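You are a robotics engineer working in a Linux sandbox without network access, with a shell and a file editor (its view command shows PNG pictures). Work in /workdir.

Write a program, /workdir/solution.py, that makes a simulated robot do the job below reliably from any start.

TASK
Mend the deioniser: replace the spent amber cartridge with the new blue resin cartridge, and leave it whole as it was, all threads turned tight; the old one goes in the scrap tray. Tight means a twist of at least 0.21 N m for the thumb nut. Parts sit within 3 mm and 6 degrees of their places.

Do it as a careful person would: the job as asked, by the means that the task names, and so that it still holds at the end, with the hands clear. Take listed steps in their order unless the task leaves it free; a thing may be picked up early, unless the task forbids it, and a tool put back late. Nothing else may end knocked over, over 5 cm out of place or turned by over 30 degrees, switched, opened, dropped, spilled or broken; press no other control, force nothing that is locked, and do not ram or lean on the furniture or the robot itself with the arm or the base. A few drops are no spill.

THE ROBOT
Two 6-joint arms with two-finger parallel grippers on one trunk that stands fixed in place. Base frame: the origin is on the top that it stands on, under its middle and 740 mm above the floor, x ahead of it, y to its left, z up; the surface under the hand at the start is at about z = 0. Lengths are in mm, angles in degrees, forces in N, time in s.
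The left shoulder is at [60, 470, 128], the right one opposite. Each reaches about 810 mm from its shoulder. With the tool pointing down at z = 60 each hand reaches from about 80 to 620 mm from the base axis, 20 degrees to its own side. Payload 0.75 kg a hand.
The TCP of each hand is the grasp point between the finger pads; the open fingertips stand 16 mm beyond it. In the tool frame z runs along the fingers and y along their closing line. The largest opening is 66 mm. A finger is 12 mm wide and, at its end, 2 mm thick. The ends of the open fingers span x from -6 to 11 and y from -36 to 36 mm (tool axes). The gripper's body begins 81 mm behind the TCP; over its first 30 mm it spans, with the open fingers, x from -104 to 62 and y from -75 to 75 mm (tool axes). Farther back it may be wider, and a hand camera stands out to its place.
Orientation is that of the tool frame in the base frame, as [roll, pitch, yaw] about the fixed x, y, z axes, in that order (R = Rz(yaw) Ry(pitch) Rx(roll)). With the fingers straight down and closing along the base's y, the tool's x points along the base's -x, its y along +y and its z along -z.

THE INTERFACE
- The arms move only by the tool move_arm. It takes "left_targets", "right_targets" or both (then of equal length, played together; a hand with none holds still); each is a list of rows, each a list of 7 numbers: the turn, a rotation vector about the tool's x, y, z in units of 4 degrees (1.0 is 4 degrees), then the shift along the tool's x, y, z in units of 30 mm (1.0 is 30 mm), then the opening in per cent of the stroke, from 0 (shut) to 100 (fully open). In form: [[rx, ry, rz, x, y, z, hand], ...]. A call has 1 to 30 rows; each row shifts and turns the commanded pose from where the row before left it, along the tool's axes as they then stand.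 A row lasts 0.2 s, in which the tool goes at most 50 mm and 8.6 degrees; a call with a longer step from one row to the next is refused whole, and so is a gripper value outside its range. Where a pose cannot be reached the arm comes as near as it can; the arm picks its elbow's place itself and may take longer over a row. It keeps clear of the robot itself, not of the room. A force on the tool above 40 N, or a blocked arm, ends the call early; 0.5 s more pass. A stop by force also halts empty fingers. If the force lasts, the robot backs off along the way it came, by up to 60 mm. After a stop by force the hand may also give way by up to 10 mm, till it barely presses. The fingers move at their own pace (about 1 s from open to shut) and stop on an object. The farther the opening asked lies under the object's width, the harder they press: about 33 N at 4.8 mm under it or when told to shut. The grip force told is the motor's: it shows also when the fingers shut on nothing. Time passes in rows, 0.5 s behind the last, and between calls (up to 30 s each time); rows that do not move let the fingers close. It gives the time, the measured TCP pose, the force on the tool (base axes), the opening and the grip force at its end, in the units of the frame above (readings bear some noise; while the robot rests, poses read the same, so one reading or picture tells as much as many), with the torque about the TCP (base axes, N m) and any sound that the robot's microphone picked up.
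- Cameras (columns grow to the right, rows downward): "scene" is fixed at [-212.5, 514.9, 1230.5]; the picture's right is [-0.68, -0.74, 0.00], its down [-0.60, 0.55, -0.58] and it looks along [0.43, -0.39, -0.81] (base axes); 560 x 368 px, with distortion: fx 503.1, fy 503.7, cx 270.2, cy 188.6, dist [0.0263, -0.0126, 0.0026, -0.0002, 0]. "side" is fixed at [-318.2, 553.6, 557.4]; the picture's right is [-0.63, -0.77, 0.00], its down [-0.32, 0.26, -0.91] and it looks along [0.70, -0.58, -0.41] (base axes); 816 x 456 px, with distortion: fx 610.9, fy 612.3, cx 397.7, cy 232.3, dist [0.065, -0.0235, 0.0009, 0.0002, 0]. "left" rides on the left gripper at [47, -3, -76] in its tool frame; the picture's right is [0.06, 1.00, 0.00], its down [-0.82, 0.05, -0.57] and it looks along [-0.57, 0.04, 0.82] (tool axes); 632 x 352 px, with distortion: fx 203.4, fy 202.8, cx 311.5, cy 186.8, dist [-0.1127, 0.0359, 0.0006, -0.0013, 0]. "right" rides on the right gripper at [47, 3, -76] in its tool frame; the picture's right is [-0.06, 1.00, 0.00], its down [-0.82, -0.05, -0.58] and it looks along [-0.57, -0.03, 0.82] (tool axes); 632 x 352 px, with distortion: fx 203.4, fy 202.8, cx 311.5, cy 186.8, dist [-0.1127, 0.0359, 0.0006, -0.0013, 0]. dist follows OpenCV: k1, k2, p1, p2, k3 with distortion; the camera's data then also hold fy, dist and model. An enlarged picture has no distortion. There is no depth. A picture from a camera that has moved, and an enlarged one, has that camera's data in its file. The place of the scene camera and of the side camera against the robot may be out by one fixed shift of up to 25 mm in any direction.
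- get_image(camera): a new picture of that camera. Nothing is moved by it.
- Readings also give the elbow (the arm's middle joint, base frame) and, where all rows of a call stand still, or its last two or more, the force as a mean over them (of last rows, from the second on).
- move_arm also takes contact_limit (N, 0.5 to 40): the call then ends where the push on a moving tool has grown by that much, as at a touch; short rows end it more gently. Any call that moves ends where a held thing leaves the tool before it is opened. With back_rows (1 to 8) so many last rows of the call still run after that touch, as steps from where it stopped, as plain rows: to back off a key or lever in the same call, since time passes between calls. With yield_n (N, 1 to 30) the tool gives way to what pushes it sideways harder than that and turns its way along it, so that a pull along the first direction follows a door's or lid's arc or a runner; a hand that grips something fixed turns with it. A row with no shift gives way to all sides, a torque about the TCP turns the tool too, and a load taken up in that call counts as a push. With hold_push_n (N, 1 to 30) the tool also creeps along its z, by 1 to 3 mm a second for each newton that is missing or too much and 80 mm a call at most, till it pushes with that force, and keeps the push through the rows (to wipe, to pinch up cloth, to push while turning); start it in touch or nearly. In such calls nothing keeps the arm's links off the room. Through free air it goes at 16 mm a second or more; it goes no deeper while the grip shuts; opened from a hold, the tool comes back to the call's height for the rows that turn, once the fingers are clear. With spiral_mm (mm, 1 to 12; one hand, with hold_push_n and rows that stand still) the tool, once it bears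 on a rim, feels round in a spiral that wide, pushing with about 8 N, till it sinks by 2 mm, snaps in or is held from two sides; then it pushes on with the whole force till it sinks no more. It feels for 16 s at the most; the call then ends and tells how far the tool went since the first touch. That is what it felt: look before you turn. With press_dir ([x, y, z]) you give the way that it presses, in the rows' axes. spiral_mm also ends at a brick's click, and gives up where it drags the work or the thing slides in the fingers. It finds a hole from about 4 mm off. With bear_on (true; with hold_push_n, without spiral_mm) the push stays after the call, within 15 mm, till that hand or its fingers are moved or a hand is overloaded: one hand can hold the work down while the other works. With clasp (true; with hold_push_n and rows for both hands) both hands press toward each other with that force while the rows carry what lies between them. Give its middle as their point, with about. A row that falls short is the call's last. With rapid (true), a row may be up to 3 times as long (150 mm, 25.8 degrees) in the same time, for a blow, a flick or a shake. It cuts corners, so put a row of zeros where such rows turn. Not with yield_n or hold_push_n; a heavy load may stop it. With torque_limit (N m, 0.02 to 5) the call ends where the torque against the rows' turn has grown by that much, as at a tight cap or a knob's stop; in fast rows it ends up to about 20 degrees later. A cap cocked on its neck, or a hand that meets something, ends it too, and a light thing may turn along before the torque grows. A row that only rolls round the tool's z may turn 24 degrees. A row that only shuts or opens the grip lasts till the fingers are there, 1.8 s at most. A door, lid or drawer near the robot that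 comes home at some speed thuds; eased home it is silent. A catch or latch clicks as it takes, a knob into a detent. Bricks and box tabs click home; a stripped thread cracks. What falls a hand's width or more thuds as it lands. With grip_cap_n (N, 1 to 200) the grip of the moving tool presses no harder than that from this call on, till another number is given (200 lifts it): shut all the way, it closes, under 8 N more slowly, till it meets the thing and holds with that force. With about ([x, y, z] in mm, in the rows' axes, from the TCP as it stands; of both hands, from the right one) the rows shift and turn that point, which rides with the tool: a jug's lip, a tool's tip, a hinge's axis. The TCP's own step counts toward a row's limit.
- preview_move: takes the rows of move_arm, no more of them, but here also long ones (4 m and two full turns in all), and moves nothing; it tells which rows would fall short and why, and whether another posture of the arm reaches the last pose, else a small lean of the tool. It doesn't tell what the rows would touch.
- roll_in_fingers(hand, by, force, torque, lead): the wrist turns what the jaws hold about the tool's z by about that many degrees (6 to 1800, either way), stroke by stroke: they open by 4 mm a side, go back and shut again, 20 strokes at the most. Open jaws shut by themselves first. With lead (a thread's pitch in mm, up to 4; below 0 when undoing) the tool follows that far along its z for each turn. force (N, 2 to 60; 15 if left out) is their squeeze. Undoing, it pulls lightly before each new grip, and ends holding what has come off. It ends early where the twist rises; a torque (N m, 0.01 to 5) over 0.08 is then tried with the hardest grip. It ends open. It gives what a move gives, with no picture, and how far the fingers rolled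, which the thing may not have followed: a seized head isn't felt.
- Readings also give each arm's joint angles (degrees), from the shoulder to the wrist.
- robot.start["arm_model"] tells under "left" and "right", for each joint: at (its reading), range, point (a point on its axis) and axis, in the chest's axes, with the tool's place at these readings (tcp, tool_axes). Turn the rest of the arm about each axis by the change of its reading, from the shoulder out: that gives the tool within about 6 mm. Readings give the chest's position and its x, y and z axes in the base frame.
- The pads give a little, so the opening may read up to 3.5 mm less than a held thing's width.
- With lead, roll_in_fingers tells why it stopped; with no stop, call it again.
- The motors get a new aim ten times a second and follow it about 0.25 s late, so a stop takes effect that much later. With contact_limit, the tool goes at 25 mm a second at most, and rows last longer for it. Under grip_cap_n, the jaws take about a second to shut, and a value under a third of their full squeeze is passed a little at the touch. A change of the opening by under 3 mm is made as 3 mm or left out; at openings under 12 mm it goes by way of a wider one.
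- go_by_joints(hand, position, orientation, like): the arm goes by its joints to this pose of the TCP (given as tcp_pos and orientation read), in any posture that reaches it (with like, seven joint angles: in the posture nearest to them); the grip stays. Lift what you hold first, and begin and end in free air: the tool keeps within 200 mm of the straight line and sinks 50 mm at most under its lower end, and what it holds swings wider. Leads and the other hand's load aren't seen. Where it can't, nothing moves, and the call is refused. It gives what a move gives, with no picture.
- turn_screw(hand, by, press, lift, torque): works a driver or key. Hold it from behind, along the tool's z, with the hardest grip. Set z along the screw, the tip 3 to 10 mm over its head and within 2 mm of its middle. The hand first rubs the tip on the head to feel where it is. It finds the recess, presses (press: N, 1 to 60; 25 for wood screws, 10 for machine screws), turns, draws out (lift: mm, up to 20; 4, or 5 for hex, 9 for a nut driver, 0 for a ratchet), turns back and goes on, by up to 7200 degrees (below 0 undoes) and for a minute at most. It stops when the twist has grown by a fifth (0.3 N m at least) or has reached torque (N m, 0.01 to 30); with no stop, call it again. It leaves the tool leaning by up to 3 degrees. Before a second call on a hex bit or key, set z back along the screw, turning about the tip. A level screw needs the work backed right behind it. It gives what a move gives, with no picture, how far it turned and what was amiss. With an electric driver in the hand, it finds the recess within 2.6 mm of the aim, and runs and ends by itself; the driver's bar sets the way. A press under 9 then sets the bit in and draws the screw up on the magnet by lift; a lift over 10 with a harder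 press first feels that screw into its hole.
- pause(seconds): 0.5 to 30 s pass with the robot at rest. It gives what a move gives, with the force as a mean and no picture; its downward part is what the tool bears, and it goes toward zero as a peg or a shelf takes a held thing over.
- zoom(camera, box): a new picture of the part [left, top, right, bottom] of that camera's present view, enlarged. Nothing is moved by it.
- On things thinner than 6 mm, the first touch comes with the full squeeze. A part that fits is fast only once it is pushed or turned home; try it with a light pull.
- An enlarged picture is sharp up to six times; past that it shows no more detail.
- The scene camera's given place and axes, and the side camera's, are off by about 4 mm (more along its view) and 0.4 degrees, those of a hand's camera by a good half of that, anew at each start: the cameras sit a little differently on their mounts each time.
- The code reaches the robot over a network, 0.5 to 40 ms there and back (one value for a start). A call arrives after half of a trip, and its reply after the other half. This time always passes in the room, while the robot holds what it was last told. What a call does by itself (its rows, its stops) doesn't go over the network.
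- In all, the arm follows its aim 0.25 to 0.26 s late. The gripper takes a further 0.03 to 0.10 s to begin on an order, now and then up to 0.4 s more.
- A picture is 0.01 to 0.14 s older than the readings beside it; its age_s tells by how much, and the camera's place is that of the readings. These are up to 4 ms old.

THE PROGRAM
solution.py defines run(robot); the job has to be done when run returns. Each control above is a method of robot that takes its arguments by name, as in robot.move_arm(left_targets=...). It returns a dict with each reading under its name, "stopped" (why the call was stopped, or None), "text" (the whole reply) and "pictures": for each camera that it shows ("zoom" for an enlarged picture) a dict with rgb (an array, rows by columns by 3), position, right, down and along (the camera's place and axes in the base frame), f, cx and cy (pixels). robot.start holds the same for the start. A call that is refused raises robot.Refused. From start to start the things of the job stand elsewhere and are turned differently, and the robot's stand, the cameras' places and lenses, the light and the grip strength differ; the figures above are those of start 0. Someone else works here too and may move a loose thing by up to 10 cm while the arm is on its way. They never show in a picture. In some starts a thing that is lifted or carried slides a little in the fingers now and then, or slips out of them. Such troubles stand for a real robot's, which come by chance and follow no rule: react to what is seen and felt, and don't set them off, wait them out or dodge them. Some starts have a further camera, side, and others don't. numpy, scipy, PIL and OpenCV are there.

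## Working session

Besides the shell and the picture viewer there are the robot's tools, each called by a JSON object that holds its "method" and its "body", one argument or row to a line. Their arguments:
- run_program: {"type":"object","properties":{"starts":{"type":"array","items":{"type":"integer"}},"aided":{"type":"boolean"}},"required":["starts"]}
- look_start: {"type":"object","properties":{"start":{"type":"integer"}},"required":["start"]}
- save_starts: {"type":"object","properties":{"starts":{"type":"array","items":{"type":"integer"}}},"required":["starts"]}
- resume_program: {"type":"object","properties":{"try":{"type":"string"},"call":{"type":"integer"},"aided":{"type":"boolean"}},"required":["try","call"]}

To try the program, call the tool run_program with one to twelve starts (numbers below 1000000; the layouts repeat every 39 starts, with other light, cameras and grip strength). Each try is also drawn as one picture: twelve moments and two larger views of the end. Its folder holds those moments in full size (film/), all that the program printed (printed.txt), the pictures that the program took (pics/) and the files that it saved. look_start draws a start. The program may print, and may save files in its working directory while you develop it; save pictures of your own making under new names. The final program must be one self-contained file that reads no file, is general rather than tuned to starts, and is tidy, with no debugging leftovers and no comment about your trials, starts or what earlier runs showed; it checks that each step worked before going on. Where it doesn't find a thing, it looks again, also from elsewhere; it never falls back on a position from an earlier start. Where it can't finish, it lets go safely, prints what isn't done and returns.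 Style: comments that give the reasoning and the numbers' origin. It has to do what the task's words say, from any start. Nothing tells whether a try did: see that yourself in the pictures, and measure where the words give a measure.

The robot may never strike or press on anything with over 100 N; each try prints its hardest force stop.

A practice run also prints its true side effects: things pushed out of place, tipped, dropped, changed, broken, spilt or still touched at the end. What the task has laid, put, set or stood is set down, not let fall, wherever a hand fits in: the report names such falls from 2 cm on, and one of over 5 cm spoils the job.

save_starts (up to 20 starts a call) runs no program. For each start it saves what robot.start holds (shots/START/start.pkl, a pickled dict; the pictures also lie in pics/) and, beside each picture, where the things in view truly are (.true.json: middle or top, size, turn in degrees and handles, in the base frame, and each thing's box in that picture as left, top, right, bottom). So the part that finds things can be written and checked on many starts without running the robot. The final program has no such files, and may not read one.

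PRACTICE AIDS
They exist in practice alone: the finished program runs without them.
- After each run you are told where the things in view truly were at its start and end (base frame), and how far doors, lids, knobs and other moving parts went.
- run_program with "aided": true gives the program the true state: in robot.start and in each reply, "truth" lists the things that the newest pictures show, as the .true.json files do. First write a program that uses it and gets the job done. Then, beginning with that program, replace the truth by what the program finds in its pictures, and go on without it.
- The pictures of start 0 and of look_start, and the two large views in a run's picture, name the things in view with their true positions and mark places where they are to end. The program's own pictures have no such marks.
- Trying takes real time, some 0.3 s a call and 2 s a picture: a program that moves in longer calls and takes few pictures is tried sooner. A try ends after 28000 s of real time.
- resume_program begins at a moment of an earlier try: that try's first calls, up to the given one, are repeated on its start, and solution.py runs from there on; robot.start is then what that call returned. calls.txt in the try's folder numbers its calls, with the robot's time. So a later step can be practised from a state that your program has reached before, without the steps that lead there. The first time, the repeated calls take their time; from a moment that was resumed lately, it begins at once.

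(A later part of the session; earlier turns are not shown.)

```bash
cd /workdir && cat src/a_geom.py src/b_vis.py
```

```text
"""Mend the deioniser: swap the spent amber cartridge for the blue one.

The left arm does the whole job. It takes off the thumb nuts, the sleeves and the head and sets them
on free table, moves the seal from the amber cartridge to the blue one (which comes without), stands
the amber one in the scrap tray and the blue one in the cup, and builds the rest up again.

Every place comes from the hand camera: known shapes are fitted to the edges in its pictures. The same
fits calibrate the arm, whose readings are some degrees off. Units are mm, N and N m; angles are in
radians inside, and in degrees where a name or a comment says so. Poses are 4 x 4 matrices.
"""
import itertools
from collections import namedtuple

import cv2
import numpy as np
from numpy.linalg import inv, norm, solve
from scipy.spatial.transform import Rotation


class Trouble(Exception):
    """A step cannot be done."""


# ---------------------------------------------------------------- poses

def rotation(vector):
    return cv2.Rodrigues(np.array(vector, float))[0]


def rotvec(R):
    return Rotation.from_matrix(R).as_rotvec()


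def frame(R=np.eye(3), p=(0, 0, 0)):
    T = np.eye(4)
    T[:3, :3], T[:3, 3] = R, p
    return T


def at(x, y, z=0, yaw=0):
    """An upright pose; yaw in degrees."""
    return frame(rotation([0, 0, np.radians(yaw)]), [x, y, z])


def pitch(degrees):
    return frame(rotation([0, np.radians(degrees), 0]))


def hand_pose(p, yaw, lean=0):
    """Fingers down at p, the camera looking towards yaw; lean swings the fingertips that way (degrees)."""
    return at(*p, yaw) @ pitch(180 - lean)


def heading(T):
    """The yaw of an upright pose or a hand pose, in degrees."""
    return np.degrees(np.arctan2(-T[0, 1], T[1, 1]))


def wrap(degrees):
    return (degrees + 180) % 360 - 180


def apply(T, points):
    return np.asarray(points, float) @ T[:3, :3].T + T[:3, 3]


def unit(v):
    return v / np.maximum(norm(v, axis=-1, keepdims=True), 1e-9)


def gap(A, B):
    """Shift and turn that take B to A, in base axes."""
    return np.r_[A[:3, 3] - B[:3, 3], rotvec(A[:3, :3] @ B[:3, :3].T)]


def nudge(T, step):
    return frame(rotation(step[3:]) @ T[:3, :3], T[:3, 3] + step[:3])


def raised(T, dz):
    return at(0, 0, dz) @ T


def levelled(T):
    """T with its z axis set exactly up, down or level, whichever is nearest."""
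    axis = T[:3, 2]
    rest = unit(axis * ([0, 0, 1] if abs(axis[2]) > .7 else [1, 1, 0]))
    return nudge(T, np.r_[0, 0, 0, unit(np.cross(axis, rest)) * np.arccos(min(1, axis @ rest))])


def twist(step, centre):
    """The motion that turns by step[3:] about centre and shifts by step[:3]."""
    R = rotation(step[3:])
    return frame(R, centre - R @ centre + step[:3])


# ---------------------------------------------------------------- the parts

# Colours are multiples of the table's grey, which takes out the light and the camera's colour cast.
TABLE, BRASS, SLATE, BEIGE, BLACK, WHITE, STEEL, AMBER, BLUE, RED, HOLE = np.array([
    (1, 1, 1), (.95, .68, .18), (.48, .51, .56), (1.1, 1.08, .98), (.27, .27, .27), (1.25, 1.25, 1.25),
    (.85, .85, .87), (1.3, .75, .2), (.35, .45, 1.15), (.85, .22, .18), (.2, .2, .2)])


def can(radius, z0, z1, colour, x=0, y=0):
    return 'can', np.array([x, y, (z0 + z1) / 2]), np.array([radius, radius, (z1 - z0) / 2]), colour


def box(length, width, z0, z1, colour):
    return 'box', np.array([0, 0, (z0 + z1) / 2]), np.array([length / 2, width / 2, (z1 - z0) / 2]), colour


def cartridge(colour):
    return [can(20, 0, 11, WHITE), can(19.95, 11, 59.4, colour), can(20, 59.4, 69.5, WHITE),
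            can(6.95, 69.5, 83.2, WHITE)]


# Outlines as the cameras see them, measured by triangulation; z = 0 is each part's underside.
SHAPES = {
    'base': [box(239.2, 83.9, 1, 22, BEIGE)] + [can(3.9, 22, 133.5, STEEL, x) for x in (-100, 100)]
            + [can(24.15, 22, 32.1, BLACK, x) for x in (-58, 0, 58)],
    'carbon': cartridge(BLACK), 'fine': cartridge(WHITE), 'amber': cartridge(AMBER), 'blue': cartridge(BLUE),
    'seal': [can(13.5, 0, 5, RED)],  # what shows through its bore would mislead, so that is left out
    'head': [box(229.6, 41.6, .4, 16, SLATE)],
    'sleeve': [can(9.8, 0, 9.8, STEEL), can(5.4, 9.7, 9.82, HOLE)],
    'nut': [can(8.5, 0, 5.3, BRASS), can(14.95, 5.3, 16, BRASS), can(4.2, 15.9, 16.02, HOLE)],
    'tray': [box(89, 123, 1, 23, RED), box(73, 139, 1, 23, RED)] + [can(8, 1, 23, RED, x, y) for x in (-36.5, 36.5) for y in (-61.5, 61.5)],
}
# Where each part belongs in the frame of the base: x runs from the carbon to the fine filter cartridge.
HOME = {
    'base': at(0, 0), 'carbon': at(-58, 0, 22), 'fine': at(58, 0, 22), 'amber': at(0, 0, 22), 'blue': at(0, 0, 22),
    'seal 1': at(-58, 0, 92), 'seal': at(0, 0, 92), 'seal 2': at(58, 0, 92), 'head': at(0, 0, 97),
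    'sleeve 1': at(-100, 0, 113), 'sleeve 2': at(100, 0, 113), 'nut 1': at(-100, 0, 123), 'nut 2': at(100, 0, 123),
}
SEAL_ON_CARTRIDGE = [can(13.5, 69.5, 75, RED)]
ROD_TOP, CUP_TOP, SPIGOT_TOP, SHOULDER_OF_CARTRIDGE = 134, 32, 84, 70


def kind(name):
    return name.split()[0]


def shape(name):
    return SHAPES[kind(name)]


def height(name):
    return max(centre[2] + half[2] for _, centre, half, _ in shape(name))


def distance(points, parts):
    """How far each point is from the nearest of parts, a list of (solids, pose); below 0 inside."""
    nearest = np.full(points.shape[:-1], np.inf)
    for solids, T in parts:
        local = apply(inv(T), points)
        for form, centre, half, _ in solids:
            d = abs(local - centre) - half
            if form == 'can':
                d = np.stack([norm((local - centre)[..., :2], axis=-1) - half[0], d[..., 2]], -1)
            nearest = np.minimum(nearest, norm(np.maximum(d, 0), axis=-1) + np.minimum(d.max(-1), 0))
    return nearest


# ---------------------------------------------------------------- seeing

# Brightness, red against green, yellow against blue.
OPPONENT = np.array([[.33, .33, .33], [1, -1, 0], [.5, .5, -1]])
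# One finger as two convex pieces, in tool axes, y counted from its pad: (x, z, (y, y)).
FINGER = [np.array([(x, y, z) for x, z, ys in piece for y in ys], float) for piece in (
    [(8.6, 17.1, (0, 2)), (-1.2, 17.1, (0, 2)), (19, -36, (5, 26)), (19, -55, (6, 26)), (-27, -53, (6.5, 24))],
    [(19, -36, (6, 24)), (27, -42, (6, 25)), (30, -62, (6, 26)), (-27, -53, (6.5, 24)), (-30, -70, (7, 24)),
     (19, -72, (6, 24))])]
# The outline of a fingertip against the table, from its outer flank round to its inner one.
FINGERTIP = np.array([(15, 16.3, -15), (8.6, 1.9, 17.1), (8, -.07, 17.1), (-1.15, -.14, 17.05), (-12.6, 3.06, -14.4)])


class View:
    """A picture with its camera."""

    def __init__(self, picture, grey=None):
        rgb = np.asarray(picture['rgb'], float)
        self.size = np.array(rgb.shape[1::-1])
        axes = np.c_[picture['right'], picture['down'], picture['along']]
        self.pose = frame(Rotation.from_matrix(axes).as_matrix(), picture['position'])
        self.f = np.array([picture['f'], picture.get('fy', picture['f'])])
        self.centre = np.array([picture['cx'], picture['cy']])
        self.lens = np.array(picture.get('dist', [0] * 5), float)
        if grey is None:  # most of what is bright and has no colour is table
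            pixels = rgb.reshape(-1, 3)[::7]
            level = pixels.mean(1)
            plain = (np.ptp(pixels, axis=1) < .25 * level) & (level > np.percentile(level, 55))
            grey = np.median(pixels[plain] if plain.any() else pixels, 0)
        self.grey, self.zoom = grey, 1
        self.image = cv2.GaussianBlur((rgb / grey @ OPPONENT.T).astype(np.float32), (0, 0), .7)
        self.free = np.ones(rgb.shape[:2], np.uint8)

    def project(self, points):
        c = apply(inv(self.pose), points)
        x, y = (np.clip(c[..., i] / np.maximum(c[..., 2], 1e-3), -2.5, 2.5) for i in (0, 1))
        k1, k2, p1, p2, k3 = self.lens
        r = x * x + y * y
        g = 1 + r * (k1 + r * (k2 + r * k3))
        bent = np.stack([x * g + 2 * p1 * x * y + p2 * (r + 2 * x * x), y * g + p1 * (r + 2 * y * y) + 2 * p2 * x * y], -1)
        return bent * self.f + self.centre

    def hide_fingers(self, width):
        """Mask the fingers; the pose must be that in the tool frame."""
        for side, piece in itertools.product((-1, 1), FINGER):
            P = (piece + [0, width / 2, 0]) * [1, side, 1]
            P = np.concatenate([P[:, None] * t + P * (1 - t) for t in (.15, .3, .5)]).reshape(-1, 3)  # the lens bends edges
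            cv2.fillConvexPoly(self.free, cv2.convexHull(np.round(self.project(P)).astype(np.int32)), 0)
        side = 2 * int(.012 * self.f[0]) + 3  # about 1 mm more at the fingertips
        self.free = cv2.erode(self.free, np.ones((side, side), np.uint8))

    def sample(self, uv):
        uv = uv.astype(np.float32)
        return cv2.remap(self.image, uv[..., 0], uv[..., 1], cv2.INTER_LINEAR, borderMode=cv2.BORDER_REPLICATE)

    def sees(self, uv, border=3):
        inside = ((uv > border) & (uv < self.size - 1 - border)).all(-1)
        uv = np.clip(uv, 0, self.size - 1).astype(int)
        return inside & (self.free[uv[..., 1], uv[..., 0]] > 0)


def cast(parts, eye, points):
    """Range and colour of what a ray from eye towards each point meets first."""
    rays = unit(points - eye)
    nearest, colours = np.full(len(points), np.inf), np.tile(TABLE, (len(points), 1))
    for solids, T in parts:
        origin, d = apply(inv(T), eye), rays @ T[:3, :3]
        d = np.where(abs(d) < 1e-9, 1e-9, d)
        for form, centre, half, colour in solids:
            o = origin - centre
            near, far = np.sort([(-half - o) / d, (half - o) / d], 0)
            if form == 'can':
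                a, b = (d[:, :2] ** 2).sum(1), d[:, :2] @ o[:2]
                square = b * b - a * (o[:2] @ o[:2] - half[0] ** 2)
                root = np.sqrt(np.maximum(square, 0))
                wall, leave = (-b - root) / a, np.where(square > 0, (-b + root) / a, -1)
            else:
                wall, leave = near[:, :2].max(1), far[:, :2].min(1)
            t = np.maximum(wall, near[:, 2])
            hit = (t < np.minimum(leave, far[:, 2])) & (t > 0) & (t < nearest)
            nearest[hit] = t[hit]
            colours[hit] = colour * np.where(wall[hit] > near[hit, 2], .8, 1)[:, None]  # walls get less light
    return nearest, colours


def outline(solid, eye, step):
    """Points on a solid's edges and silhouette, and the edge's direction at each."""
    form, centre, half, _ = solid
    points, ways, lines = [], [], []
    if form == 'can':
        a = np.linspace(0, 2 * np.pi, int(np.clip(2 * np.pi * half[0] / step, 12, 72)), endpoint=False)
        for z in (-1, 1):
            points.append(half * np.c_[np.cos(a), np.sin(a), 0 * a + z])
            ways.append(np.c_[-np.sin(a), np.cos(a), 0 * a])
        o = eye - centre
        if norm(o[:2]) > 1.05 * half[0]:
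            for a in np.arctan2(o[1], o[0]) + np.array([-1, 1]) * np.arccos(half[0] / norm(o[:2])):
                lines.append([half * [np.cos(a), np.sin(a), z] for z in (-1, 1)])
    else:
        for k, a, b in itertools.product(range(3), (-1, 1), (-1, 1)):
            lines.append([half * np.roll([end, a, b], k) for end in (-1, 1)])
    for a, b in lines:
        n = int(min(norm(b - a) / step, 60))
        points.append(a + (b - a) * (np.arange(n)[:, None] + .5) / max(n, 1))
        ways.append(np.tile(unit(b - a), (n, 1)))
    return np.concatenate(points) + centre, np.concatenate(ways)


def part_edges(view, parts, others):
    """The edges of parts that the view should show: points, ways along and across, and the step in colour.

    The last array marks edges that the light may turn either way: weak ones, and those of metal and of holes.
    """
    eye = view.pose[:3, 3]
    P, along, either = [], [], []
    for solids, T in parts:
        local = apply(inv(T), eye)
        for solid in solids:
            points, ways = outline(solid, local, 5 * norm(local - solid[1]) / view.f[0])  # every 5 px
            P.append(apply(T, points))
            along.append(ways @ T[:3, :3].T)
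            either.append([any(solid[3] is colour for colour in (BRASS, STEEL, HOLE))] * len(points))
    P, along, either = map(np.concatenate, (P, along, either))
    keep = view.sees(view.project(P)) & ((P - eye) @ view.pose[:3, 2] > 15)
    P, along, either = P[keep], along[keep], either[keep]
    reach, across = norm(P - eye, axis=1), unit(np.cross(along, P - eye))
    wide = 2.5 * reach[:, None] / view.f[0]  # an edge with another within 2.5 px is too blurred to use
    ranges, colours = cast(parts + others, eye, np.concatenate([P + o * across for o in (-wide, -.2, .2, wide)]))
    ranges, colours = ranges.reshape(4, -1), colours.reshape(4, -1, 3) @ OPPONENT.T
    before, step, behind = np.diff(colours, axis=0)
    size = norm(step, axis=1)
    keep = (ranges[1:3].max(0) > reach - 1) & (size > .09) & (norm(before, axis=1) + norm(behind, axis=1) < size / 2)
    return P[keep], along[keep], across[keep], step[keep], (either | (size < .45))[keep]


def finger_edges(view, motion):
    """The same for the two fingertips, which are dark against the table."""
    P, along, inner = [], [], []
    for side in (-1, 1):
        corners = (FINGERTIP + [0, view.width / 2, 0]) * [1, side, 1]
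        for a, b, t in ((1, 0, np.linspace(.05, .9, 20)), (2, 3, np.linspace(.2, .8, 6)), (3, 4, np.linspace(.05, .95, 20))):
            P.append(corners[a] + np.outer(t, corners[b] - corners[a]))
            along.append(np.tile(unit(corners[b] - corners[a]), (len(t), 1)))
            inner.append(np.tile([2, side * (view.width / 2 + 4), 2], (len(t), 1)))
    P, inner = apply(motion, np.concatenate(P)), apply(motion, np.concatenate(inner))
    along = np.concatenate(along) @ motion[:3, :3].T
    across = unit(np.cross(along, P - view.pose[:3, 3]))
    across *= np.sign(((P - inner) * across).sum(1))[:, None]
    keep = view.sees(view.project(P))
    return P[keep], along[keep], across[keep], np.tile([.6, 0, 0], (keep.sum(), 1)), np.zeros(keep.sum(), bool)


def match(view, P, along, across, step, either, reach):
    """Search up to reach px across each edge for its step in colour: normals, offsets and weights."""
    uv = view.project(P)
    tangent = unit(view.project(P + .1 * along) - uv)
    normal = tangent[:, ::-1] * [1, -1]
    normal *= np.sign(((view.project(P + .1 * across) - uv) * normal).sum(1))[:, None]
    offsets = np.arange(-reach - 2, reach + 3.)
    line = uv[:, None] + offsets[:, None] * normal[:, None]
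    colours = sum(view.sample(line + k * tangent[:, None]) for k in (-1.5, 0, 1.5)) / 3
    change = (colours[:, 2:] - colours[:, :-2]) / 2 * view.sees(line[:, 1:-1], 1)[..., None]
    slope = np.where(either[:, None], norm(change, axis=2), np.einsum('ijk,ik->ij', change, unit(step)))
    size, middle = np.where(either, .3, norm(step, axis=1)), slope[:, 1:-1]
    peaks = (middle >= slope[:, :-2]) & (middle > slope[:, 2:])
    merit = np.minimum(middle / (.02 + .1 * size[:, None]), 1.3) * peaks * np.exp(-.7 * (offsets[2:-2] / reach) ** 2)
    best = merit.argmax(1)
    a, b, c = (slope[np.arange(len(P)), best + k] for k in range(3))
    found = (merit.max(1) > 0) & (b > .008 + .035 * size)  # well above the grain
    offset = offsets[best + 2] + .5 * (a - c) / np.minimum(a - 2 * b + c, -1e-6)
    return normal, np.where(found, offset, 0), found * np.clip(b / .07, 0, 1)


class Fit:
    """The small motion about centre that lays edges(view, motion) on the pictures.

    prior is that motion's covariance beforehand, cov afterwards; score is the share of the edge points
    that the pictures bear out. The search narrows from pass to pass and drops what does not agree.
    Reaches and offsets are in pixels of the picture as it is before any enlarging. The outline may look
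    larger or smaller by swell mm; blur does that to a small part, and it must not be taken for range.
    """

    def __init__(self, views, edges, centre, prior, reaches, swell=.01):
        self.step, self.cov, self.score, self.count = np.zeros(6), prior, 0, 0
        self.motion, stiffness = np.eye(4), np.pad(inv(prior), (0, 1))
        stiffness[6, 6] = swell ** -2
        for reach in reaches:
            rows = []
            for view in views:
                P, *rest = edges(view, self.motion)
                if len(P):
                    normal, offset, weight = match(view, P, *rest, round(reach * view.zoom))
                    G = np.stack([((view.project(P + .05 * e) - view.project(P)) * normal).sum(1) / .05 for e in np.eye(3)], 1)
                    out = P - apply(self.motion, centre)
                    grow = (G * out).sum(1) / norm(out, axis=1).mean()
                    rows.append(np.c_[np.c_[G, np.cross(out, G), grow, offset] / view.zoom, weight])
            if not rows:
                self.score = self.count = 0
                return
            rows = np.concatenate(rows)
            J, offset, weight, d = rows[:, :7], rows[:, 7], rows[:, 8], np.zeros(7)
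            for scale in np.geomspace(reach, max(.6, reach / 4), 5):
                w = weight / (1 + ((offset - J @ d) / scale) ** 2) ** 2 / (1.4 + scale) ** 2
                H = J.T @ (J * w[:, None]) + stiffness
                d = solve(H, J.T @ (w * offset) - stiffness[:, :6] @ self.step)
            self.step = np.r_[self.step[:3] + d[:3], rotvec(rotation(d[3:6]) @ rotation(self.step[3:]))]
            agree = (weight > 0) & (abs(offset - J @ d) < 1.1)
            self.motion, self.cov, self.score, self.count = twist(self.step, centre), inv(H)[:6, :6], agree.mean(), agree.sum()


def fit_parts(views, parts, others, centre, prior, reaches, swell=.01):
    return Fit(views, lambda view, motion: part_edges(view, [(solids, motion @ T) for solids, T in parts], others),
               centre, prior, reaches, swell)


def spread(shift, degrees, T=np.eye(4)):
    """Covariance of a small motion, from standard deviations along and about the axes of T."""
    B = np.kron(np.eye(2), T[:3, :3]) * np.r_[shift, np.radians(degrees)]
    return B @ B.T
```

```bash
cd /workdir && cat src/b_wfind.py src/c_arm.py
```

```text
# ---------------------------------------------------------------- searching

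def level_grid(centre, z, radius, cell):
    steps = cell * np.arange(-int(radius / cell), int(radius / cell) + 1)
    return np.stack(np.meshgrid(steps + centre[0], steps + centre[1], [z], indexing='ij'), -1)[:, :, 0]


def likeness(colours, colour):
    """1 where the colour is the same, falling to 0; brightness counts little, since shade changes it."""
    wanted, level = OPPONENT @ colour, np.maximum(colours[..., 0], .05)
    hue = norm(colours[..., 1:] / level[..., None] - wanted[1:] / wanted[0], axis=-1)
    return np.exp(-(hue / (.07 + .4 * norm(wanted[1:] / wanted[0]))) ** 2 - (np.log(level / wanted[0]) / .55) ** 2)


def patches(view, parts, others, centre, radius, count, floor=None):
    """The best few level poses at which the biggest solid of each part covers a patch of its colour.

    With a map of the floor, places deep in the table's clutter are left out.
    """
    marks = [(max(solids, key=lambda solid: solid[2].prod()), T) for solids, T in parts]
    cell = np.clip(marks[0][0][2][1] / 6, 1.5, 4)
    span = max(half.max() + norm(apply(T, c)[:2]) for (_, c, half, _), T in marks) + 6 * cell
    yaws = range(0, 180, 5 if marks[0][0][0] == 'box' or marks[1:] else 30 if abs(marks[0][1][2, 2]) < .7 else 180)
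    responses = 0
    for solid, T in marks:
        z, colour = apply(T, solid[1])[2], solid[3]
        grid, plan = level_grid(centre, z, radius + span, cell), level_grid((0, 0), z, span, cell)
        uv = view.project(grid)
        colours, seen = view.sample(uv), view.sees(uv)
        if colour is STEEL:  # it mirrors the table's grey, so it is told by edges that run every way
            like, margin = np.sqrt(np.clip(cv2.cornerMinEigenVal(colours[..., 0], 5) / .012, 0, 1)), 3
        else:
            like, margin = likeness(colours, colour), 0
        seen &= like > .1
        if others:
            seen[seen] = cast(others, view.pose[:3, 3], grid[seen])[0] > norm(grid[seen] - view.pose[:3, 3], axis=1) + 3
        like *= seen
        outside = [(distance(plan, [([solid], at(0, 0, 0, yaw) @ T)]) - margin) / cell for yaw in yaws]
        kernels = [(d < 0) / (d < 0).sum() - (abs(d - 1.5) < 1.5) / (abs(d - 1.5) < 1.5).sum() for d in outside]
        responses = responses + np.array([cv2.filter2D(like.astype(np.float32), -1, kernel) for kernel in kernels])
    response, half_width = responses.max(0), marks[0][0][2][1]
    response[norm(grid[..., :2] - centre, np.inf, -1) > radius] = 0
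    if floor:
        response[floor.room(grid) < -10 - 2 * half_width] = 0
    for _ in range(count):
        i, j = np.unravel_index(response.argmax(), response.shape)
        if response[i, j] < .05:
            return
        yield at(*grid[i, j, :2], 0, yaws[responses[:, i, j].argmax()])
        response[norm(grid - grid[i, j], axis=-1) < 2 * half_width] = 0


def scan(view, solids, T, others, reach):
    """T shifted level, by up to reach mm, to where most of the edges meet their step in colour."""
    P, _, across, step, either = part_edges(view, [(solids, T)], others)
    if not len(P):
        return T
    pixel = view.zoom * norm(T[:3, 3] - view.pose[:3, 3]) / view.f[0]
    shifts = level_grid((0, 0), 0, reach, max(.7, pixel / 2)).reshape(-1, 1, 3)
    change = np.subtract(*(view.sample(view.project(P + shifts + side * pixel * across)) for side in (.7, -.7)))
    slope = np.where(either, norm(change, axis=2), (change * unit(step)).sum(2))
    return at(*shifts[np.clip(slope, 0, .1).sum(1).argmax(), 0]) @ T


class Floor:
    """A map of the table around the arm: how far each spot is from anything that is not known."""
    CENTRE, RADIUS, CELL = (300, 210), 460, 4

    def __init__(self, views, known):
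        self.grid = level_grid(self.CENTRE, 0, self.RADIUS, self.CELL)
        self.bare = distance(self.grid + [0, 0, 10], known) < 20
        self.add(views)

    def add(self, views):
        for view in views:
            level, eye, uv = np.maximum(view.image[..., 0], .05), view.pose[:3, 3], view.project(self.grid)
            slope = np.hypot(*np.gradient(cv2.GaussianBlur(np.log(level), (0, 0), .8)))
            plain = (slope < .022) & (norm(view.image[..., 1:], axis=-1) < .1 * level) & (level > .5)  # shadows are soft
            plain = cv2.remap(plain.astype(np.float32), uv.astype(np.float32), None, cv2.INTER_LINEAR) > .5
            plain &= view.sees(uv) & (norm((self.grid - eye)[..., :2], axis=-1) < .9 * eye[2])  # a flat view blurs too much
            # Plain faces of things are small; only a stretch that is plain 44 mm across counts as table.
            disc = cv2.getStructuringElement(cv2.MORPH_ELLIPSE, (11, 11))
            self.bare |= cv2.morphologyEx(plain.astype(np.uint8), cv2.MORPH_OPEN, disc) > 0
        _, labels, stats, _ = cv2.connectedComponentsWithStats(self.bare.astype(np.uint8))
        bare = (self.bare & (stats[labels, cv2.CC_STAT_AREA] * self.CELL ** 2 > 100 ** 2)).astype(np.uint8)
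        self.field = self.CELL * (cv2.distanceTransform(bare, cv2.DIST_L2, 3) - cv2.distanceTransform(1 - bare, cv2.DIST_L2, 3))

    def room(self, points):
        """The distance from what is not known, below 0 over it."""
        i = np.clip(np.round((points[..., :2] - self.grid[0, 0, :2]) / self.CELL).astype(int), 0, len(self.grid) - 1)
        return self.field[i[..., 0], i[..., 1]]
# ---------------------------------------------------------------- the arm

JOINTS = [0, 1, 3, 4, 5, 6]  # the third of the seven readings is no joint
PADS = np.array([0, 0, 12.])  # where the pads take a small part, in tool axes
ROLL = 160  # the wrist rolls 175 degrees either way; the rest is left for its offset and for corrections
# What the filter estimates, with its spread at the start: the offsets of the six joints, the sag of
# three, the table's height and slope, the tool's offset, a rest that is good only near one pose, and
# x, y and yaw of the deioniser.
UNKNOWN = np.r_[np.radians([.5, .6, .6, 2.5, 2.5, 2.5, .3, .3, .3]), 1.5, np.radians([.2, .2]),
                .5, .5, 1, np.radians([.3] * 3), .4, .4, .4, np.radians([.12] * 3), 1, 1, .01]
LOCAL, DEVICE = slice(18, 24), slice(24, 27)
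# A joint stops short of its aim by its friction; this much the stopping place varies from move to move.
SCATTER = np.radians([.09, .15, .17, .1, .13, .11])


class Arm:
    """The left arm: its true pose from readings and pictures, and moves that allow for sag and friction."""

    def __init__(self, robot):
        self.robot = robot
        model, chest = robot.start['arm_model']['left'], np.array(robot.start['chest position'])
        self.axes = unit(np.array(model['axis'], float)[JOINTS])
        self.points = np.array(model['point'])[JOINTS] + chest
        self.zero, self.limits = np.radians(model['at'])[JOINTS], np.radians(model['range'])[JOINTS]
        self.tool = frame(Rotation.from_matrix(np.transpose(model['tool_axes'])).as_matrix(), model['tcp'] + chest)
        self.shoulder = self.points[1]
        self.state, self.cov, self.origin = np.zeros(len(UNKNOWN)), np.diag(UNKNOWN ** 2), np.eye(4)
        self.mount, self.whole, self.opening = np.eye(4), None, 66
        # Per joint: how its sag differs from the usual one, and its friction as a multiple of the usual one.
        self.habit = np.tile([0., 1], (6, 1))
        self.habit_cov = np.tile(np.diag([np.radians(.3), .25]) ** 2, (6, 1, 1))
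        self.read = None
        self.take(robot.start)
        self.command = self.read

    # -- where it is

    def take(self, reply):
        read = frame(Rotation.from_euler('xyz', reply['left_orientation'], degrees=True).as_matrix(), reply['left_tcp_pos'])
        if self.read is not None:  # what was learnt about one pose fades with the way from it
            moved = gap(read, self.read)
            keep = np.exp(-norm(moved[:3]) / 150 - norm(moved[3:]) / 1.5)
            self.state[LOCAL] *= keep
            self.cov[LOCAL] *= keep
            self.cov[:, LOCAL] *= keep
            self.cov[LOCAL, LOCAL] += np.diag(UNKNOWN[LOCAL] ** 2) * (1 - keep ** 2)
            self.habit_cov[:, 0, 0] += np.radians(norm(moved[:3]) / 800 + norm(moved[3:]) / 12) ** 2 + 1e-7
        self.read, self.reply = read, reply
        self.q = self.solve(read, np.radians(reply['left_joint angles'])[JOINTS], lambda q: self.chain(q)[0])
        self.width, self.torque = reply['left_grip_width'], reply['left_wrist_torque'][2]
        self.push = reply.get('left_mean force', reply['left_wrist_force'])[2]

    def chain(self, q):
        """Tool pose and Jacobian as the robot reckons them."""
        G, axes, points = np.eye(4), [], []
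        for axis, point, angle in zip(self.axes, self.points, q - self.zero):
            axes.append(G[:3, :3] @ axis)
            points.append(apply(G, point))
            R = rotation(axis * angle)
            G = G @ frame(R, point - R @ point)
        T = G @ self.tool
        return T, np.c_[np.cross(axes, T[:3, 3] - np.array(points)), axes].T

    def true(self, q=None, state=None):
        """The tool's true pose at the readings q."""
        q, x = self.q if q is None else q, self.state if state is None else state
        offsets = x[:6].copy()
        offsets[[1, 2, 4]] += x[6:9] * (self.chain(q)[1][2, [1, 2, 4]] + [300, 250, 0]) / 300  # sag goes with the lever
        table = twist(np.r_[0, 0, x[9:12], 0], np.array([280., 200, 0]))
        return nudge(table @ self.chain(q + offsets)[0] @ twist(x[12:18], np.zeros(3)), x[LOCAL])

    def solve(self, T, q, pose):
        for _ in range(30):
            step = solve(self.chain(q)[1], gap(T, pose(q)))
            q = q + step * min(1, .3 / (abs(step).max() + 1e-9))
            if abs(step).max() < 5e-5:
                return q
        raise Trouble('a place is out of reach')

    def aim(self, T, near=None):
        """The readings at which the tool truly is at T."""
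        return self.solve(T, self.q if near is None else near, self.true)

    def bearing(self, p):
        return np.degrees(np.arctan2(p[1] - self.shoulder[1], p[0] - self.shoulder[0]))

    def radius(self, p):
        return norm(np.asarray(p)[..., :2] - self.shoulder[:2], axis=-1)

    def headroom(self, T):
        """How much higher than T the hand can go.

        The wrist lies 201 mm behind the TCP; the arm is 606 mm long up to it and needs some bend.
        """
        wrist = apply(T, [0, 0, -201])
        return np.sqrt(max(598 ** 2 - self.radius(wrist) ** 2, 0)) + self.shoulder[2] - wrist[2]

    def reaches(self, T):
        """Whether T is neither too far nor too near, and within the wrist's ranges.

        The wrist bends by 126 degrees at most. It has to stay bent downwards: straight, it would flip over.
        """
        wrist = apply(T, [0, 0, -201]) - self.shoulder
        rise = np.arctan2(wrist[2], norm(wrist[:2])) - np.arccos(min(1, norm(wrist) / 606))
        x, y = unit(wrist[:2])
        forearm = np.array([x * np.cos(rise), y * np.cos(rise), np.sin(rise)])
        hinge = np.cross(forearm, T[:3, 2])
        return (self.headroom(T) > 0 and norm(wrist[:2]) > 125 and forearm @ T[:3, 2] > np.cos(np.radians(120))
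                and hinge @ [-y, x, 0] > .15 and unit(hinge) @ T[:3, 1] > np.cos(np.radians(ROLL)))

    # -- calibration by pictures

    def anchor(self, T):
        """Start the estimate of the deioniser's place afresh at T."""
        self.origin = T
        self.state[DEVICE] = self.cov[DEVICE] = self.cov[:, DEVICE] = 0
        self.cov = self.loosened(15, 5)

    def loosened(self, shift, degrees):
        """The covariance if the deioniser may have moved by so much."""
        cov = self.cov.copy()
        cov[DEVICE, DEVICE] += np.diag([shift, shift, np.radians(degrees)]) ** 2
        return cov

    def device(self, state=None):
        x, y, yaw = (self.state if state is None else state)[DEVICE]
        return nudge(self.origin, np.array([x, y, 0, 0, 0, yaw]))

    def picture(self, around=None):
        """A view of the hand camera, enlarged about a point in tool axes if one is given."""
        if around is None:
            view = self.whole = View(self.robot.get_image(camera='left')['pictures']['left'])
        else:
            half = np.array([115, 65])
            self.whole.pose = self.whole.local
            corner = np.clip(self.whole.project(np.array(around, float)) - half, 0, self.whole.size - 2 * half)
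            reply = self.robot.zoom(camera='left', box=[int(v) for v in np.r_[corner, corner + 2 * half]])
            view = View(reply['pictures']['zoom'], self.whole.grey)
            view.zoom = view.f[0] / self.whole.f[0]
        view.pose = view.local = self.mount @ inv(self.read) @ view.pose
        view.q, view.width = self.q, self.width
        return view

    def look(self, close=None, whole=True):
        """Views in the base frame: the whole picture, and an enlarged one about the point close."""
        views = [self.picture()] if whole else []
        if close is not None:
            views.append(self.picture(apply(inv(self.true()), close)))
        for view in views:
            view.pose = view.local
            view.hide_fingers(self.width)
        return self.placed(views)

    def placed(self, views):
        for view in views:
            view.pose = self.true(view.q) @ view.local
        return views

    def calibrate_camera(self):
        """The camera sits up to 5 mm off its place on the hand; the fingertips show by how much."""
        views = []
        for opening in (30, 66):
            self.grip(opening)
            views += [self.picture(), self.picture([0, 0, 0])]
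        for view in views:
            view.pose = view.local
        fit = Fit(views, finger_edges, views[0].local[:3, 3], spread([2.5] * 3, [.3] * 3), (14, 9, 5, 3, 2, 2))
        if fit.score > .5:
            self.mount = inv(fit.motion) @ self.mount
        return fit.score > .5

    def sight(self, views, parts, others, reaches, pushed=None):
        """Fit the deioniser, given as parts in its own frame, to views taken at one pose.

        With pushed, a shift on the table, it is taken to have moved by about that much.
        """
        q, start, cov = views[0].q, self.state.copy(), self.cov
        if pushed is not None:
            start[DEVICE], cov = start[DEVICE] + [*pushed, 0], self.loosened(5, 2)
        tool, thing = self.true(q), self.device(start)

        def apparent(state):
            motion = tool @ inv(self.true(q, state)) @ self.device(state) @ inv(thing)
            return gap(motion @ tool, tool)
        H = np.transpose([apparent(start + 1e-3 * step) / (1e-3 * step.max()) for step in np.diag(UNKNOWN)])
        prior = H @ cov @ H.T
        fit = fit_parts(self.placed(views), [(solids, thing @ T) for solids, T in parts], others, tool[:3, 3], prior, reaches)
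        gain = cov @ H.T @ inv(prior)  # a Kalman step shares the fit out between the deioniser's place and the arm's errors
        cov = cov - gain @ (prior - fit.cov) @ gain.T
        fit.estimate = start + gain @ fit.step, (cov + cov.T) / 2
        return fit

    # -- moving

    def usual(self, q):
        """Each joint's usual sag and friction, as lags behind its aim; the shoulder's grow with the reach."""
        r = self.radius(self.chain(q)[0][:3, 3])
        return np.radians([[0, .9 - .0037 * r, 0, .15, 0, 0], [.3, max(.3, .0016 * r), .42, .18, .15, .3]]).T

    def sag(self, q):
        return self.usual(q)[:, 0] + self.habit[:, 0]

    def friction(self, q):
        return self.usual(q)[:, 1] * self.habit[:, 1]

    def play(self, poses, openings=None, **options):
        """Command poses, one a row. The robot takes shifts to 0.1 mm, so the same rounding is kept here."""
        rows, trail = [], [self.command]
        for T, opening in zip(poses, openings or [self.opening] * len(poses)):
            step = inv(trail[-1]) @ T
            turn, shift = np.round(np.degrees(rotvec(step[:3, :3])), 2), np.round(step[:3, 3], 1)
            rows.append([*turn / 4, *shift / 30, opening / .66])
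            trail.append(trail[-1] @ frame(rotation(np.radians(turn)), shift))
        self.take(self.robot.move_arm(left_targets=np.clip(rows, -100, 100).tolist(), **options))
        self.command, self.opening = trail[-1], opening
        stopped = self.reply['stopped'] or 'out of reach' in self.reply['text'] and 'a place is out of reach'
        if stopped:  # the command then lies on the rows' line, as far along as the tool got
            way = [nudge(a, gap(b, a) * t) for a, b in zip(trail, trail[1:]) for t in np.linspace(0, 1, 25)]
            self.command = min(way, key=lambda T: norm(gap(T, self.read) * [1, 1, 1, 100, 100, 100]))
            self.habit_cov[:, 0, 0] += np.radians(.5) ** 2
        return stopped

    def send(self, aims, free=True, ways=None):
        """Command joint aims. After a move through free air, learn from the joints that moved in ways."""
        poses = []
        for T in [self.chain(aim)[0] for aim in aims]:
            last = poses[-1] if poses else self.command
            step = gap(T, last)
            n = int(max(norm(step[:3]) / 48, np.degrees(norm(step[3:])) / 8.4)) + 1  # a row's limits
            poses += [nudge(last, step * (i + 1) / n) for i in range(n)]
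        for i in range(0, len(poses), 30):
            stopped = self.play(poses[i:i + 30])
            if stopped:
                raise Trouble(stopped)
        if free and ways is not None:
            usual = self.usual(self.q)
            for j in np.flatnonzero(ways):
                h, P = np.array([1, ways[j] * usual[j, 1]]), self.habit_cov[j]
                gain = P @ h / (h @ P @ h + SCATTER[j] ** 2)
                self.habit[j] += gain * (aims[-1][j] - self.q[j] - usual[j, 0] - h @ self.habit[j])
                self.habit_cov[j] = P - np.outer(gain, h @ P)

    def follow(self, path, free=True):
        """Go along true poses; each joint is aimed ahead by its sag and, the way it moves, its friction."""
        joints = [self.q]
        for T in path:
            joints.append(self.aim(T, joints[-1]))
        last, joints = joints[-1], np.clip(joints, self.limits[:, 0] + .03, self.limits[:, 1] - .03)
        if (joints[-1] != last).any():
            raise Trouble('a place is out of reach')
        ways = np.sign(np.diff(joints, axis=0)) * (np.ptp(joints, axis=0) > np.radians(.15))
        aims = [q + self.sag(q) + way * self.friction(q) for q, way in zip(joints[1:], ways)]
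        steady = (joints[-1] - joints[max(0, len(joints) - 5)]) * ways[-1] > np.radians(.6)
        self.send(aims, free, ways[-1] * steady)

    def glide(self, T, step=12, free=True):
        """Go straight to T in rows of step mm."""
        start = self.true()
        way = gap(T, start)
        n = int(max(norm(way[:3]) / step, np.degrees(norm(way[3:])) / 6)) + 1
        self.follow([nudge(start, way * (i + 1) / n) for i in range(n)], free)

    def settle(self, T, point, tolerance, yaw_degrees, tries, tilt_degrees=.9):
        """Bring a point of the tool within tolerance of where T has it; needs 8 mm of room to the sides.

        A stuck joint cannot creep, it jumps by 0.3 degrees or so. So those joints that can best mend the
        error back off upwards and come again, while the others are left stuck where they are.
        """
        scale = 1 / np.r_[tolerance, tolerance, 2, np.radians([tilt_degrees, tilt_degrees, yaw_degrees])]
        for _ in range(tries):
            now, J = self.true(), self.chain(self.q)[1]
            error = scale * np.r_[apply(T, point) - apply(now, point), gap(T, now)[3:]]
            if max(norm(error[:2]), abs(error[2]), norm(error[3:5]), abs(error[5])) < 1:
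                return True
            A = scale[:, None] * np.r_[J[:3] + np.cross(J[3:].T, now[:3, :3] @ point).T, J[3:]]

            def plan(chosen):
                step = np.linalg.lstsq(A * chosen, error, rcond=None)[0] * chosen
                return ((error - A @ step) ** 2).sum() + .6 * ((A * SCATTER * chosen) ** 2).sum(), step, chosen
            _, step, chosen = min((plan(np.array(c)) for c in itertools.product((0, 1), repeat=6) if any(c)), key=lambda p: p[0])
            aim, friction = self.q + step + self.sag(self.q), self.friction(self.q) * chosen
            back = (np.radians(.6) + 2 * friction) * chosen
            self.send([aim - back, aim - back, aim + (friction - back) / 2, aim + friction], ways=chosen)
        return False

    def above(self, T, depth):
        """The pose from which a plunge by depth ends at T."""
        q = self.aim(T)
        q[1] += depth / self.chain(q)[1][2, 1]
        return self.true(q)

    def plunge(self, depth, clear=3, force=7):
        """Go down by depth (up, if below 0) or till something holds with about that force; tells how far.

        Only the shoulder turns. It is about as high as the work, so the way is nearly vertical, and the
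        other joints stay stuck and add no error. Its spring gives 0.35 degrees per N m. The first clear
        mm go in one step.
        """
        q, start, way = self.q, self.true()[2, 3], np.sign(depth)
        lever, friction = -self.chain(q)[1][2, 1], self.friction(q)[1]
        aim = q + self.sag(q)
        aim[1] += way * (friction + min(abs(depth), clear) / lever)
        for _ in range(40):
            self.send([aim, aim])
            gone = way * (start - self.true()[2, 3])
            behind = way * (aim[1] - self.q[1] - self.sag(q)[1]) - friction
            if (gone > abs(depth) - .7 or way * self.push > force + 3
                    or behind > friction / 2 + np.radians(.35e-3 * force * lever)):
                break
            aim[1] += way * np.clip(abs(depth) - gone, 1.5, 2.5) / lever
        return gone

    def roll(self, degrees, dz=0, step=24, **options):
        """Turn about the fingers' axis, clockwise seen from above, and go dz along it."""
        n = int(abs(degrees) / step) + 1
        return self.play([self.command @ at(0, 0, dz * (i + 1) / n, degrees * (i + 1) / n) for i in range(n)], **options)

    def clear_other_hand(self):
        """Move the right hand out to its own side, level, if it is near the left one's work."""
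        start = self.robot.start
        way = np.array([0, -400 - start['right_tcp_pos'][1], 0])
        if way[1] < -50:
            n = int(norm(way) / 30) + 1
            shift = Rotation.from_euler('xyz', start['right_orientation'], degrees=True).inv().apply(way) / n / 30
            self.take(self.robot.move_arm(right_targets=[[0, 0, 0, *shift, 100]] * n))

    def relax(self):
        """Aim each joint where it stands, so that the tool neither presses nor springs when it lets go."""
        self.send([self.q + self.sag(self.q)])

    def grip(self, opening, force=None):
        options = {} if force is None else {'grip_cap_n': force}
        self.play([self.command] * 3, [opening] * 3, **options)
        self.habit_cov[1:3, 0, 0] += np.radians(.15) ** 2  # the load may change
```

```bash
cd /workdir && cat src/d_bench.py
```

```text
# ---------------------------------------------------------------- the bench

# The underside of the gripper's body and the same 30 mm farther back, from the data sheet, and the wrist.
# The body has its full width only along the fingers' rail, and is 60 mm wide at its ends.
BODY = np.array([(x, y * np.interp(x, [-104, -40, 35, 62], [30, 75, 75, 30]), z)
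                 for x in np.linspace(-104, 62, 12) for y in np.linspace(-1, 1, 11) for z in (-81, -111)
                 if z == -81 or x in (-104, 62) or abs(y) == 1]
                + list(itertools.product((-50, 50), (-50, 0, 50), (-145, -175, -205))))
# Standpoints (x, y, yaw, lean) at z = 300, over all that stands on the table. The first list shows the
# table ahead, from two places, since a cartridge seen from straight above hides its colour. The second
# is for looking again; it adds the rest of what the arm can reach.
SURVEY = ([(230, 340, -15, -15), (230, 340, -15, 12), (250, 120, 10, 12), (250, 120, 10, -15)],
          [(420, 440, 30, 15), (240, 560, -90, 0), (180, 140, -120, 0), (0, 140, 0, 0), (300, 200, -20, 25)])


def fingers(opening):
    corners = [(piece + [0, opening / 2, 0]) * [1, side, 1] for piece in FINGER for side in (-1, 1)]
    return np.concatenate([(P[:, None] * t + P * (1 - t))[np.triu_indices(len(P))] for P in corners for t in (.3, .7)])


def tips(T):
    """The height of the lowest point of the fingertips, which touch down 18.4 mm beyond the TCP."""
    return apply(T, [(8.6, 0, 18.4), (-1.2, 0, 18.4)])[:, 2].min()


def rim(name, step=12):
    """Points on a part's edges, in its own frame."""
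    return np.concatenate([outline(solid, solid[1], step)[0] for solid in shape(name)])


def extent(name, T):
    """The heights of a part's lowest and highest point."""
    z = apply(T, rim(name, 3))[:, 2]
    return z.min(), z.max()


def middle(name, T):
    return apply(T, [0, 0, height(name) / 2])


def laid(name, T):
    """The pose in which a part turned like T comes to rest on the table, with its middle over the origin."""
    T = levelled(T)
    return at(*-middle(name, T)[:2], -extent(name, T)[0]) @ T


class Bench:
    """What is where, kept up to date by looking, and the ways between."""

    def __init__(self, robot):
        self.arm = Arm(robot)
        self.mounted = {name: T for name, T in HOME.items() if name != 'blue'}  # in the frame of the base
        self.loose = {}  # in the robot's frame
        self.held, self.hold = None, None  # a name, and its pose in the tool frame
        self.floor, self.seal_rides, self.missing = None, False, None

    def pose(self, name):
        if name == self.held:
            return self.arm.true() @ self.hold
        return self.loose[name] if name in self.loose else self.arm.device() @ self.mounted[name]

    def solids(self, name):
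        return shape(name) + SEAL_ON_CARTRIDGE * (name == 'blue' and self.seal_rides)

    def parts(self, *without):
        return [(self.solids(name), self.pose(name)) for name in [*self.mounted, *self.loose, self.held] if name not in (None, *without)]

    # -- finding

    def survey(self):
        """Find the deioniser, the new cartridge and the tray, calibrate the arm and map the free table."""
        arm, views = self.arm, []
        arm.clear_other_hand()
        if not (arm.calibrate_camera() or arm.calibrate_camera()):
            raise Trouble('the hand camera does not show the fingertips')
        for standpoints in SURVEY:
            for x, y, yaw, lean in standpoints:
                self.travel(hand_pose([x, y, 300], yaw, lean))
                views += arm.look()
            fixed = [View(arm.robot.get_image(camera=name)['pictures'][name])
                     for name in ('scene', 'side') if name in arm.robot.start['pictures']]
            if not self.calibrate(self.search('base', views + fixed, Floor.CENTRE, Floor.RADIUS), views):
                continue
            for name in ('blue', 'tray'):
                found = (self.search(name, arm.placed(views), Floor.CENTRE, Floor.RADIUS)
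                         or self.search(name, fixed, Floor.CENTRE, Floor.RADIUS))
                if found:
                    self.loose[name] = found[0]
            if len(self.loose) == 2:
                self.floor = Floor(views, self.parts())
                return
        raise Trouble('the deioniser, the blue cartridge and the tray were not all found')

    def marks(self):
        """The parts by whose colours the deioniser is told from above."""
        names = ('head', 'nut 1', 'nut 2') if 'head' in self.mounted else ('seal 1', 'seal 2')
        return [(shape(name), self.mounted[name]) for name in names if name in self.mounted]

    def assembly(self):
        return [(self.solids(name), T) for name, T in self.mounted.items()]

    def search(self, name, views, centre, radius, rests=(np.eye(4),), least=.5):
        """Poses, the likeliest first, at which a patch of colour and the edges both show a thing in one of rests."""
        whole = name == 'base'
        others, floor = ([], None) if whole else (self.parts(name), self.floor)
        prior = spread([10, 10, 8], [2, 2, 5]) if whole else spread([10, 10, 1], [.5, .5, 10])
        found = []
        for view, rest in itertools.product(views, rests):
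            parts = self.assembly() if whole else [(self.solids(name), rest)]
            for place in patches(view, self.marks() if whole else parts, others, centre, radius, 1 if whole else 2 if view.zoom > 1 else 4, floor):
                if kind(name) in ('blue', 'amber') and rest[2, 2] > .7:  # the colour shows on the wall that faces the camera
                    place = at(*(place[:2, 3] + 12 * unit(place[:2, 3] - view.pose[:2, 3])))
                if not (whole or self.borne(name, place @ rest)):
                    continue
                for turn in range(0, 360, 180 if whole else 30 if abs(rest[2, 2]) < .7 else 360):
                    T = place @ at(0, 0, 0, turn)
                    if view.zoom > 1:  # a small part's rims lie close together, and a fit would take one for another
                        T = scan(view, self.solids(name), T @ rest, others, 9) @ inv(rest)
                    fit = fit_parts([view], [(solids, T @ P) for solids, P in parts], others, T[:3, 3], prior, (10, 6, 4, 3))
                    T = at(*(fit.motion @ T)[:2, 3], 0, heading(fit.motion @ T)) @ rest
                    if fit.score > least and fit.count > 12 and (whole or self.borne(name, T)):
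                        found.append((fit.count * fit.score, T))
        return [T for _, T in sorted(found, key=lambda item: -item[0])]

    def borne(self, name, T):
        """Whether a part at T is outside of the others, with the table or one of them under it."""
        others, point, low = self.parts(name), middle(name, T), extent(name, T)[0]
        return distance(point, others) > 2 and (low < 5 or distance(np.r_[point[:2], low - 6], others) < 3)

    def calibrate(self, places, views):
        """Look at the deioniser from both sides; its known shape shows how the hand truly stands."""
        arm = self.arm
        for place in places[:3]:
            arm.anchor(place)
            seen = 0
            for side in (90, -90, 45, -135):
                T = self.viewpoint(apply(arm.device(), [0, 0, 100]), 160, heading(arm.device()) + side)
                self.travel(T)
                views += arm.look()
                seen += self.sight(views[-1:], (16, 10, 6, 3, 3)) if seen else self.regain(views[-1:])
                if seen == 2:
                    return True
        return False

    def viewpoint(self, target, far, yaw):
        """A reachable pose near that yaw, with target in the camera's clear strip, far mm beyond the TCP."""
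        def pose(turn, lean):
            # The strip's middle is 11 degrees off the fingers' axis; a held part hides that, but not what is beside it.
            x, y = np.array([.12, .55] if self.held else [.2, 0]) * (far + 76)
            return hand_pose(target, yaw + turn, lean) @ at(x - 47, y, -far)
        options = sorted(itertools.product(range(-180, 180, 20), (12, 0, -12, 24)), key=lambda o: abs(o[0]) + 2 * abs(o[1] - 12))
        for T in itertools.starmap(pose, options):
            if self.reaches(T) and self.clearance(T) > 15:
                return T
        raise Trouble('there is no place to look from')

    def sight(self, views, reaches=(7, 4, 2, 2)):
        """Bring the arm's calibration and the deioniser's place up to date, if the views show it about as expected.

        It stands free, and turning a nut can drag it. So unless the fit is a clear one, places around are tried too.
        """
        arm, parts, others = self.arm, self.assembly(), self.parts(*self.mounted)
        best = arm.sight(views, parts, others, reaches)
        if best.score < .72:
            fit = max((arm.sight(views, parts, others, (12, 7, 4, 2, 2), pushed) for pushed in itertools.product((0, -6, 6), repeat=2)),
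                      key=lambda fit: fit.score * fit.count)
            if fit.score * fit.count > 1.15 * best.score * best.count:
                best = fit
        if best.score > .55 and best.count > 60:
            arm.state, arm.cov = best.estimate
            arm.placed(views)
            return True
        return False

    def regain(self, views):
        """Find the deioniser afresh, near where it was thought to be."""
        before = self.arm.device()
        for T in self.search('base', views[:1], before[:2, 3], 130):
            self.arm.anchor(T)
            if self.sight(views, (16, 10, 6, 3, 3)):
                return True
        self.arm.anchor(before)
        return False

    def examine(self, name, views, shift, degrees, reaches=(9, 6, 4, 2, 2), farther=()):
        """The pose at which the views show a part, given how far it may be from the expected one; or None.

        Unless the first fit is a clear one, the fit is also started from the poses farther.
        """
        prior, others = spread(shift, degrees, self.arm.true() if name == self.held else np.eye(4)), self.parts(name)
        best, merit = None, 0
        for i, T in enumerate([self.pose(name), *farther]):
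            fit = fit_parts(views, [(self.solids(name), T)], others, middle(name, T), prior, reaches, .25)
            if fit.score > .5 and fit.count > 12 and fit.score * fit.count > merit:
                best, merit = fit.motion @ T, fit.score * fit.count * 1.1  # a later one has to be clearly better
                if i == 0 and fit.score > .62:
                    break
        return best

    # -- getting about

    def clearance(self, T, opening=66, ignore=()):
        """How far the hand at T, with what it holds, is from the things on the table."""
        points = [BODY, fingers(opening)] + ([apply(self.hold, rim(self.held))] if self.held else [])
        points = apply(T, np.concatenate(points))
        column = [can(65, 0, 180, BLACK, *self.arm.shoulder[:2])], np.eye(4)  # what the arm itself stands on
        nearest = distance(points, self.parts(self.held, *ignore) + [column]).min()
        if self.floor:  # what is not known is taken to rise like the instruction board: by 1.9 to 1, up to 240
            high = points[(points[:, 2] > 60) | (np.arange(len(points)) < len(BODY))]
            nearest = min(nearest, np.maximum(self.floor.room(high) + high[:, 2] / 1.9, high[:, 2] - 240).min())
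        return nearest

    def posture(self, T):
        """Place, tilt and the wrist's roll of a hand pose. Ways run straight in these, so never past the roll's end."""
        tilt = unit(np.cross([0, 0, -1], T[:3, 2])) * np.arccos(min(1, -T[2, 2]))
        return np.r_[T[:3, 3], tilt, wrap(heading(frame(rotation(-tilt)) @ T) - self.arm.bearing(T[:3, 3]))]

    def reaches(self, T):
        return self.arm.reaches(T) and abs(self.posture(T)[6]) < ROLL

    def posed(self, posture, z):
        """The hand's pose with that posture at the height z, or as high as the arm reaches there."""
        T = nudge(hand_pose([*posture[:2], z], posture[6] + self.arm.bearing(posture)), np.r_[0, 0, 0, posture[3:6]])
        return raised(T, min(0, self.arm.headroom(T)))

    def lowest(self, posture, least):
        """The height, from least upwards, at which the hand clears everything by 20 mm, or else by as much as it can."""
        rooms = []
        for z in least + np.arange(0, 300, 15):
            T = self.posed(posture, z)
            room = self.clearance(T, self.arm.width) if self.floor else 20
            if self.held:
                room = min(room, extent(self.held, T @ self.hold)[0] + 5)
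            if room >= 20:
                return z
            rooms.append((room, -z))
        if max(rooms)[0] < 3:
            raise Trouble('there is no free way for the hand')
        return -max(rooms)[1]

    def travel(self, T):
        """Go to T over what is in the way. A part is carried low, so that it has not far to fall."""
        arm = self.arm
        a, b = self.posture(arm.true()), self.posture(T)
        d, nearest = b - a, min(180, arm.radius(a), arm.radius(b))  # keep off the arm's own foot
        stations = np.linspace(a, b, int(max(norm(d[:2]) / 30, np.degrees(norm(d[3:6])) / 5, abs(d[6]) / 7)) + 2)
        for c in stations[1:-1]:
            c[:2] = arm.shoulder[:2] + (c[:2] - arm.shoulder[:2]) * max(1, nearest / arm.radius(c))
            c[2] = self.lowest(c, (min if self.held else max)(a[2], b[2]))
        z = stations[:, 2]
        z[:] = np.minimum(np.maximum.accumulate(z), np.maximum.accumulate(z[::-1])[::-1])  # no dips on the way
        path = []
        for p, q in zip(stations, stations[1:]):  # up before a step across, down after it
            levels = np.linspace(p[2], q[2], int(abs(q[2] - p[2]) / 30 + 1.95))
            path += [self.posed(p, z) for z in levels[1:]] + [self.posed(q, q[2])] if q[2] > p[2] else [self.posed(q, z) for z in levels]
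        arm.follow(path)
```

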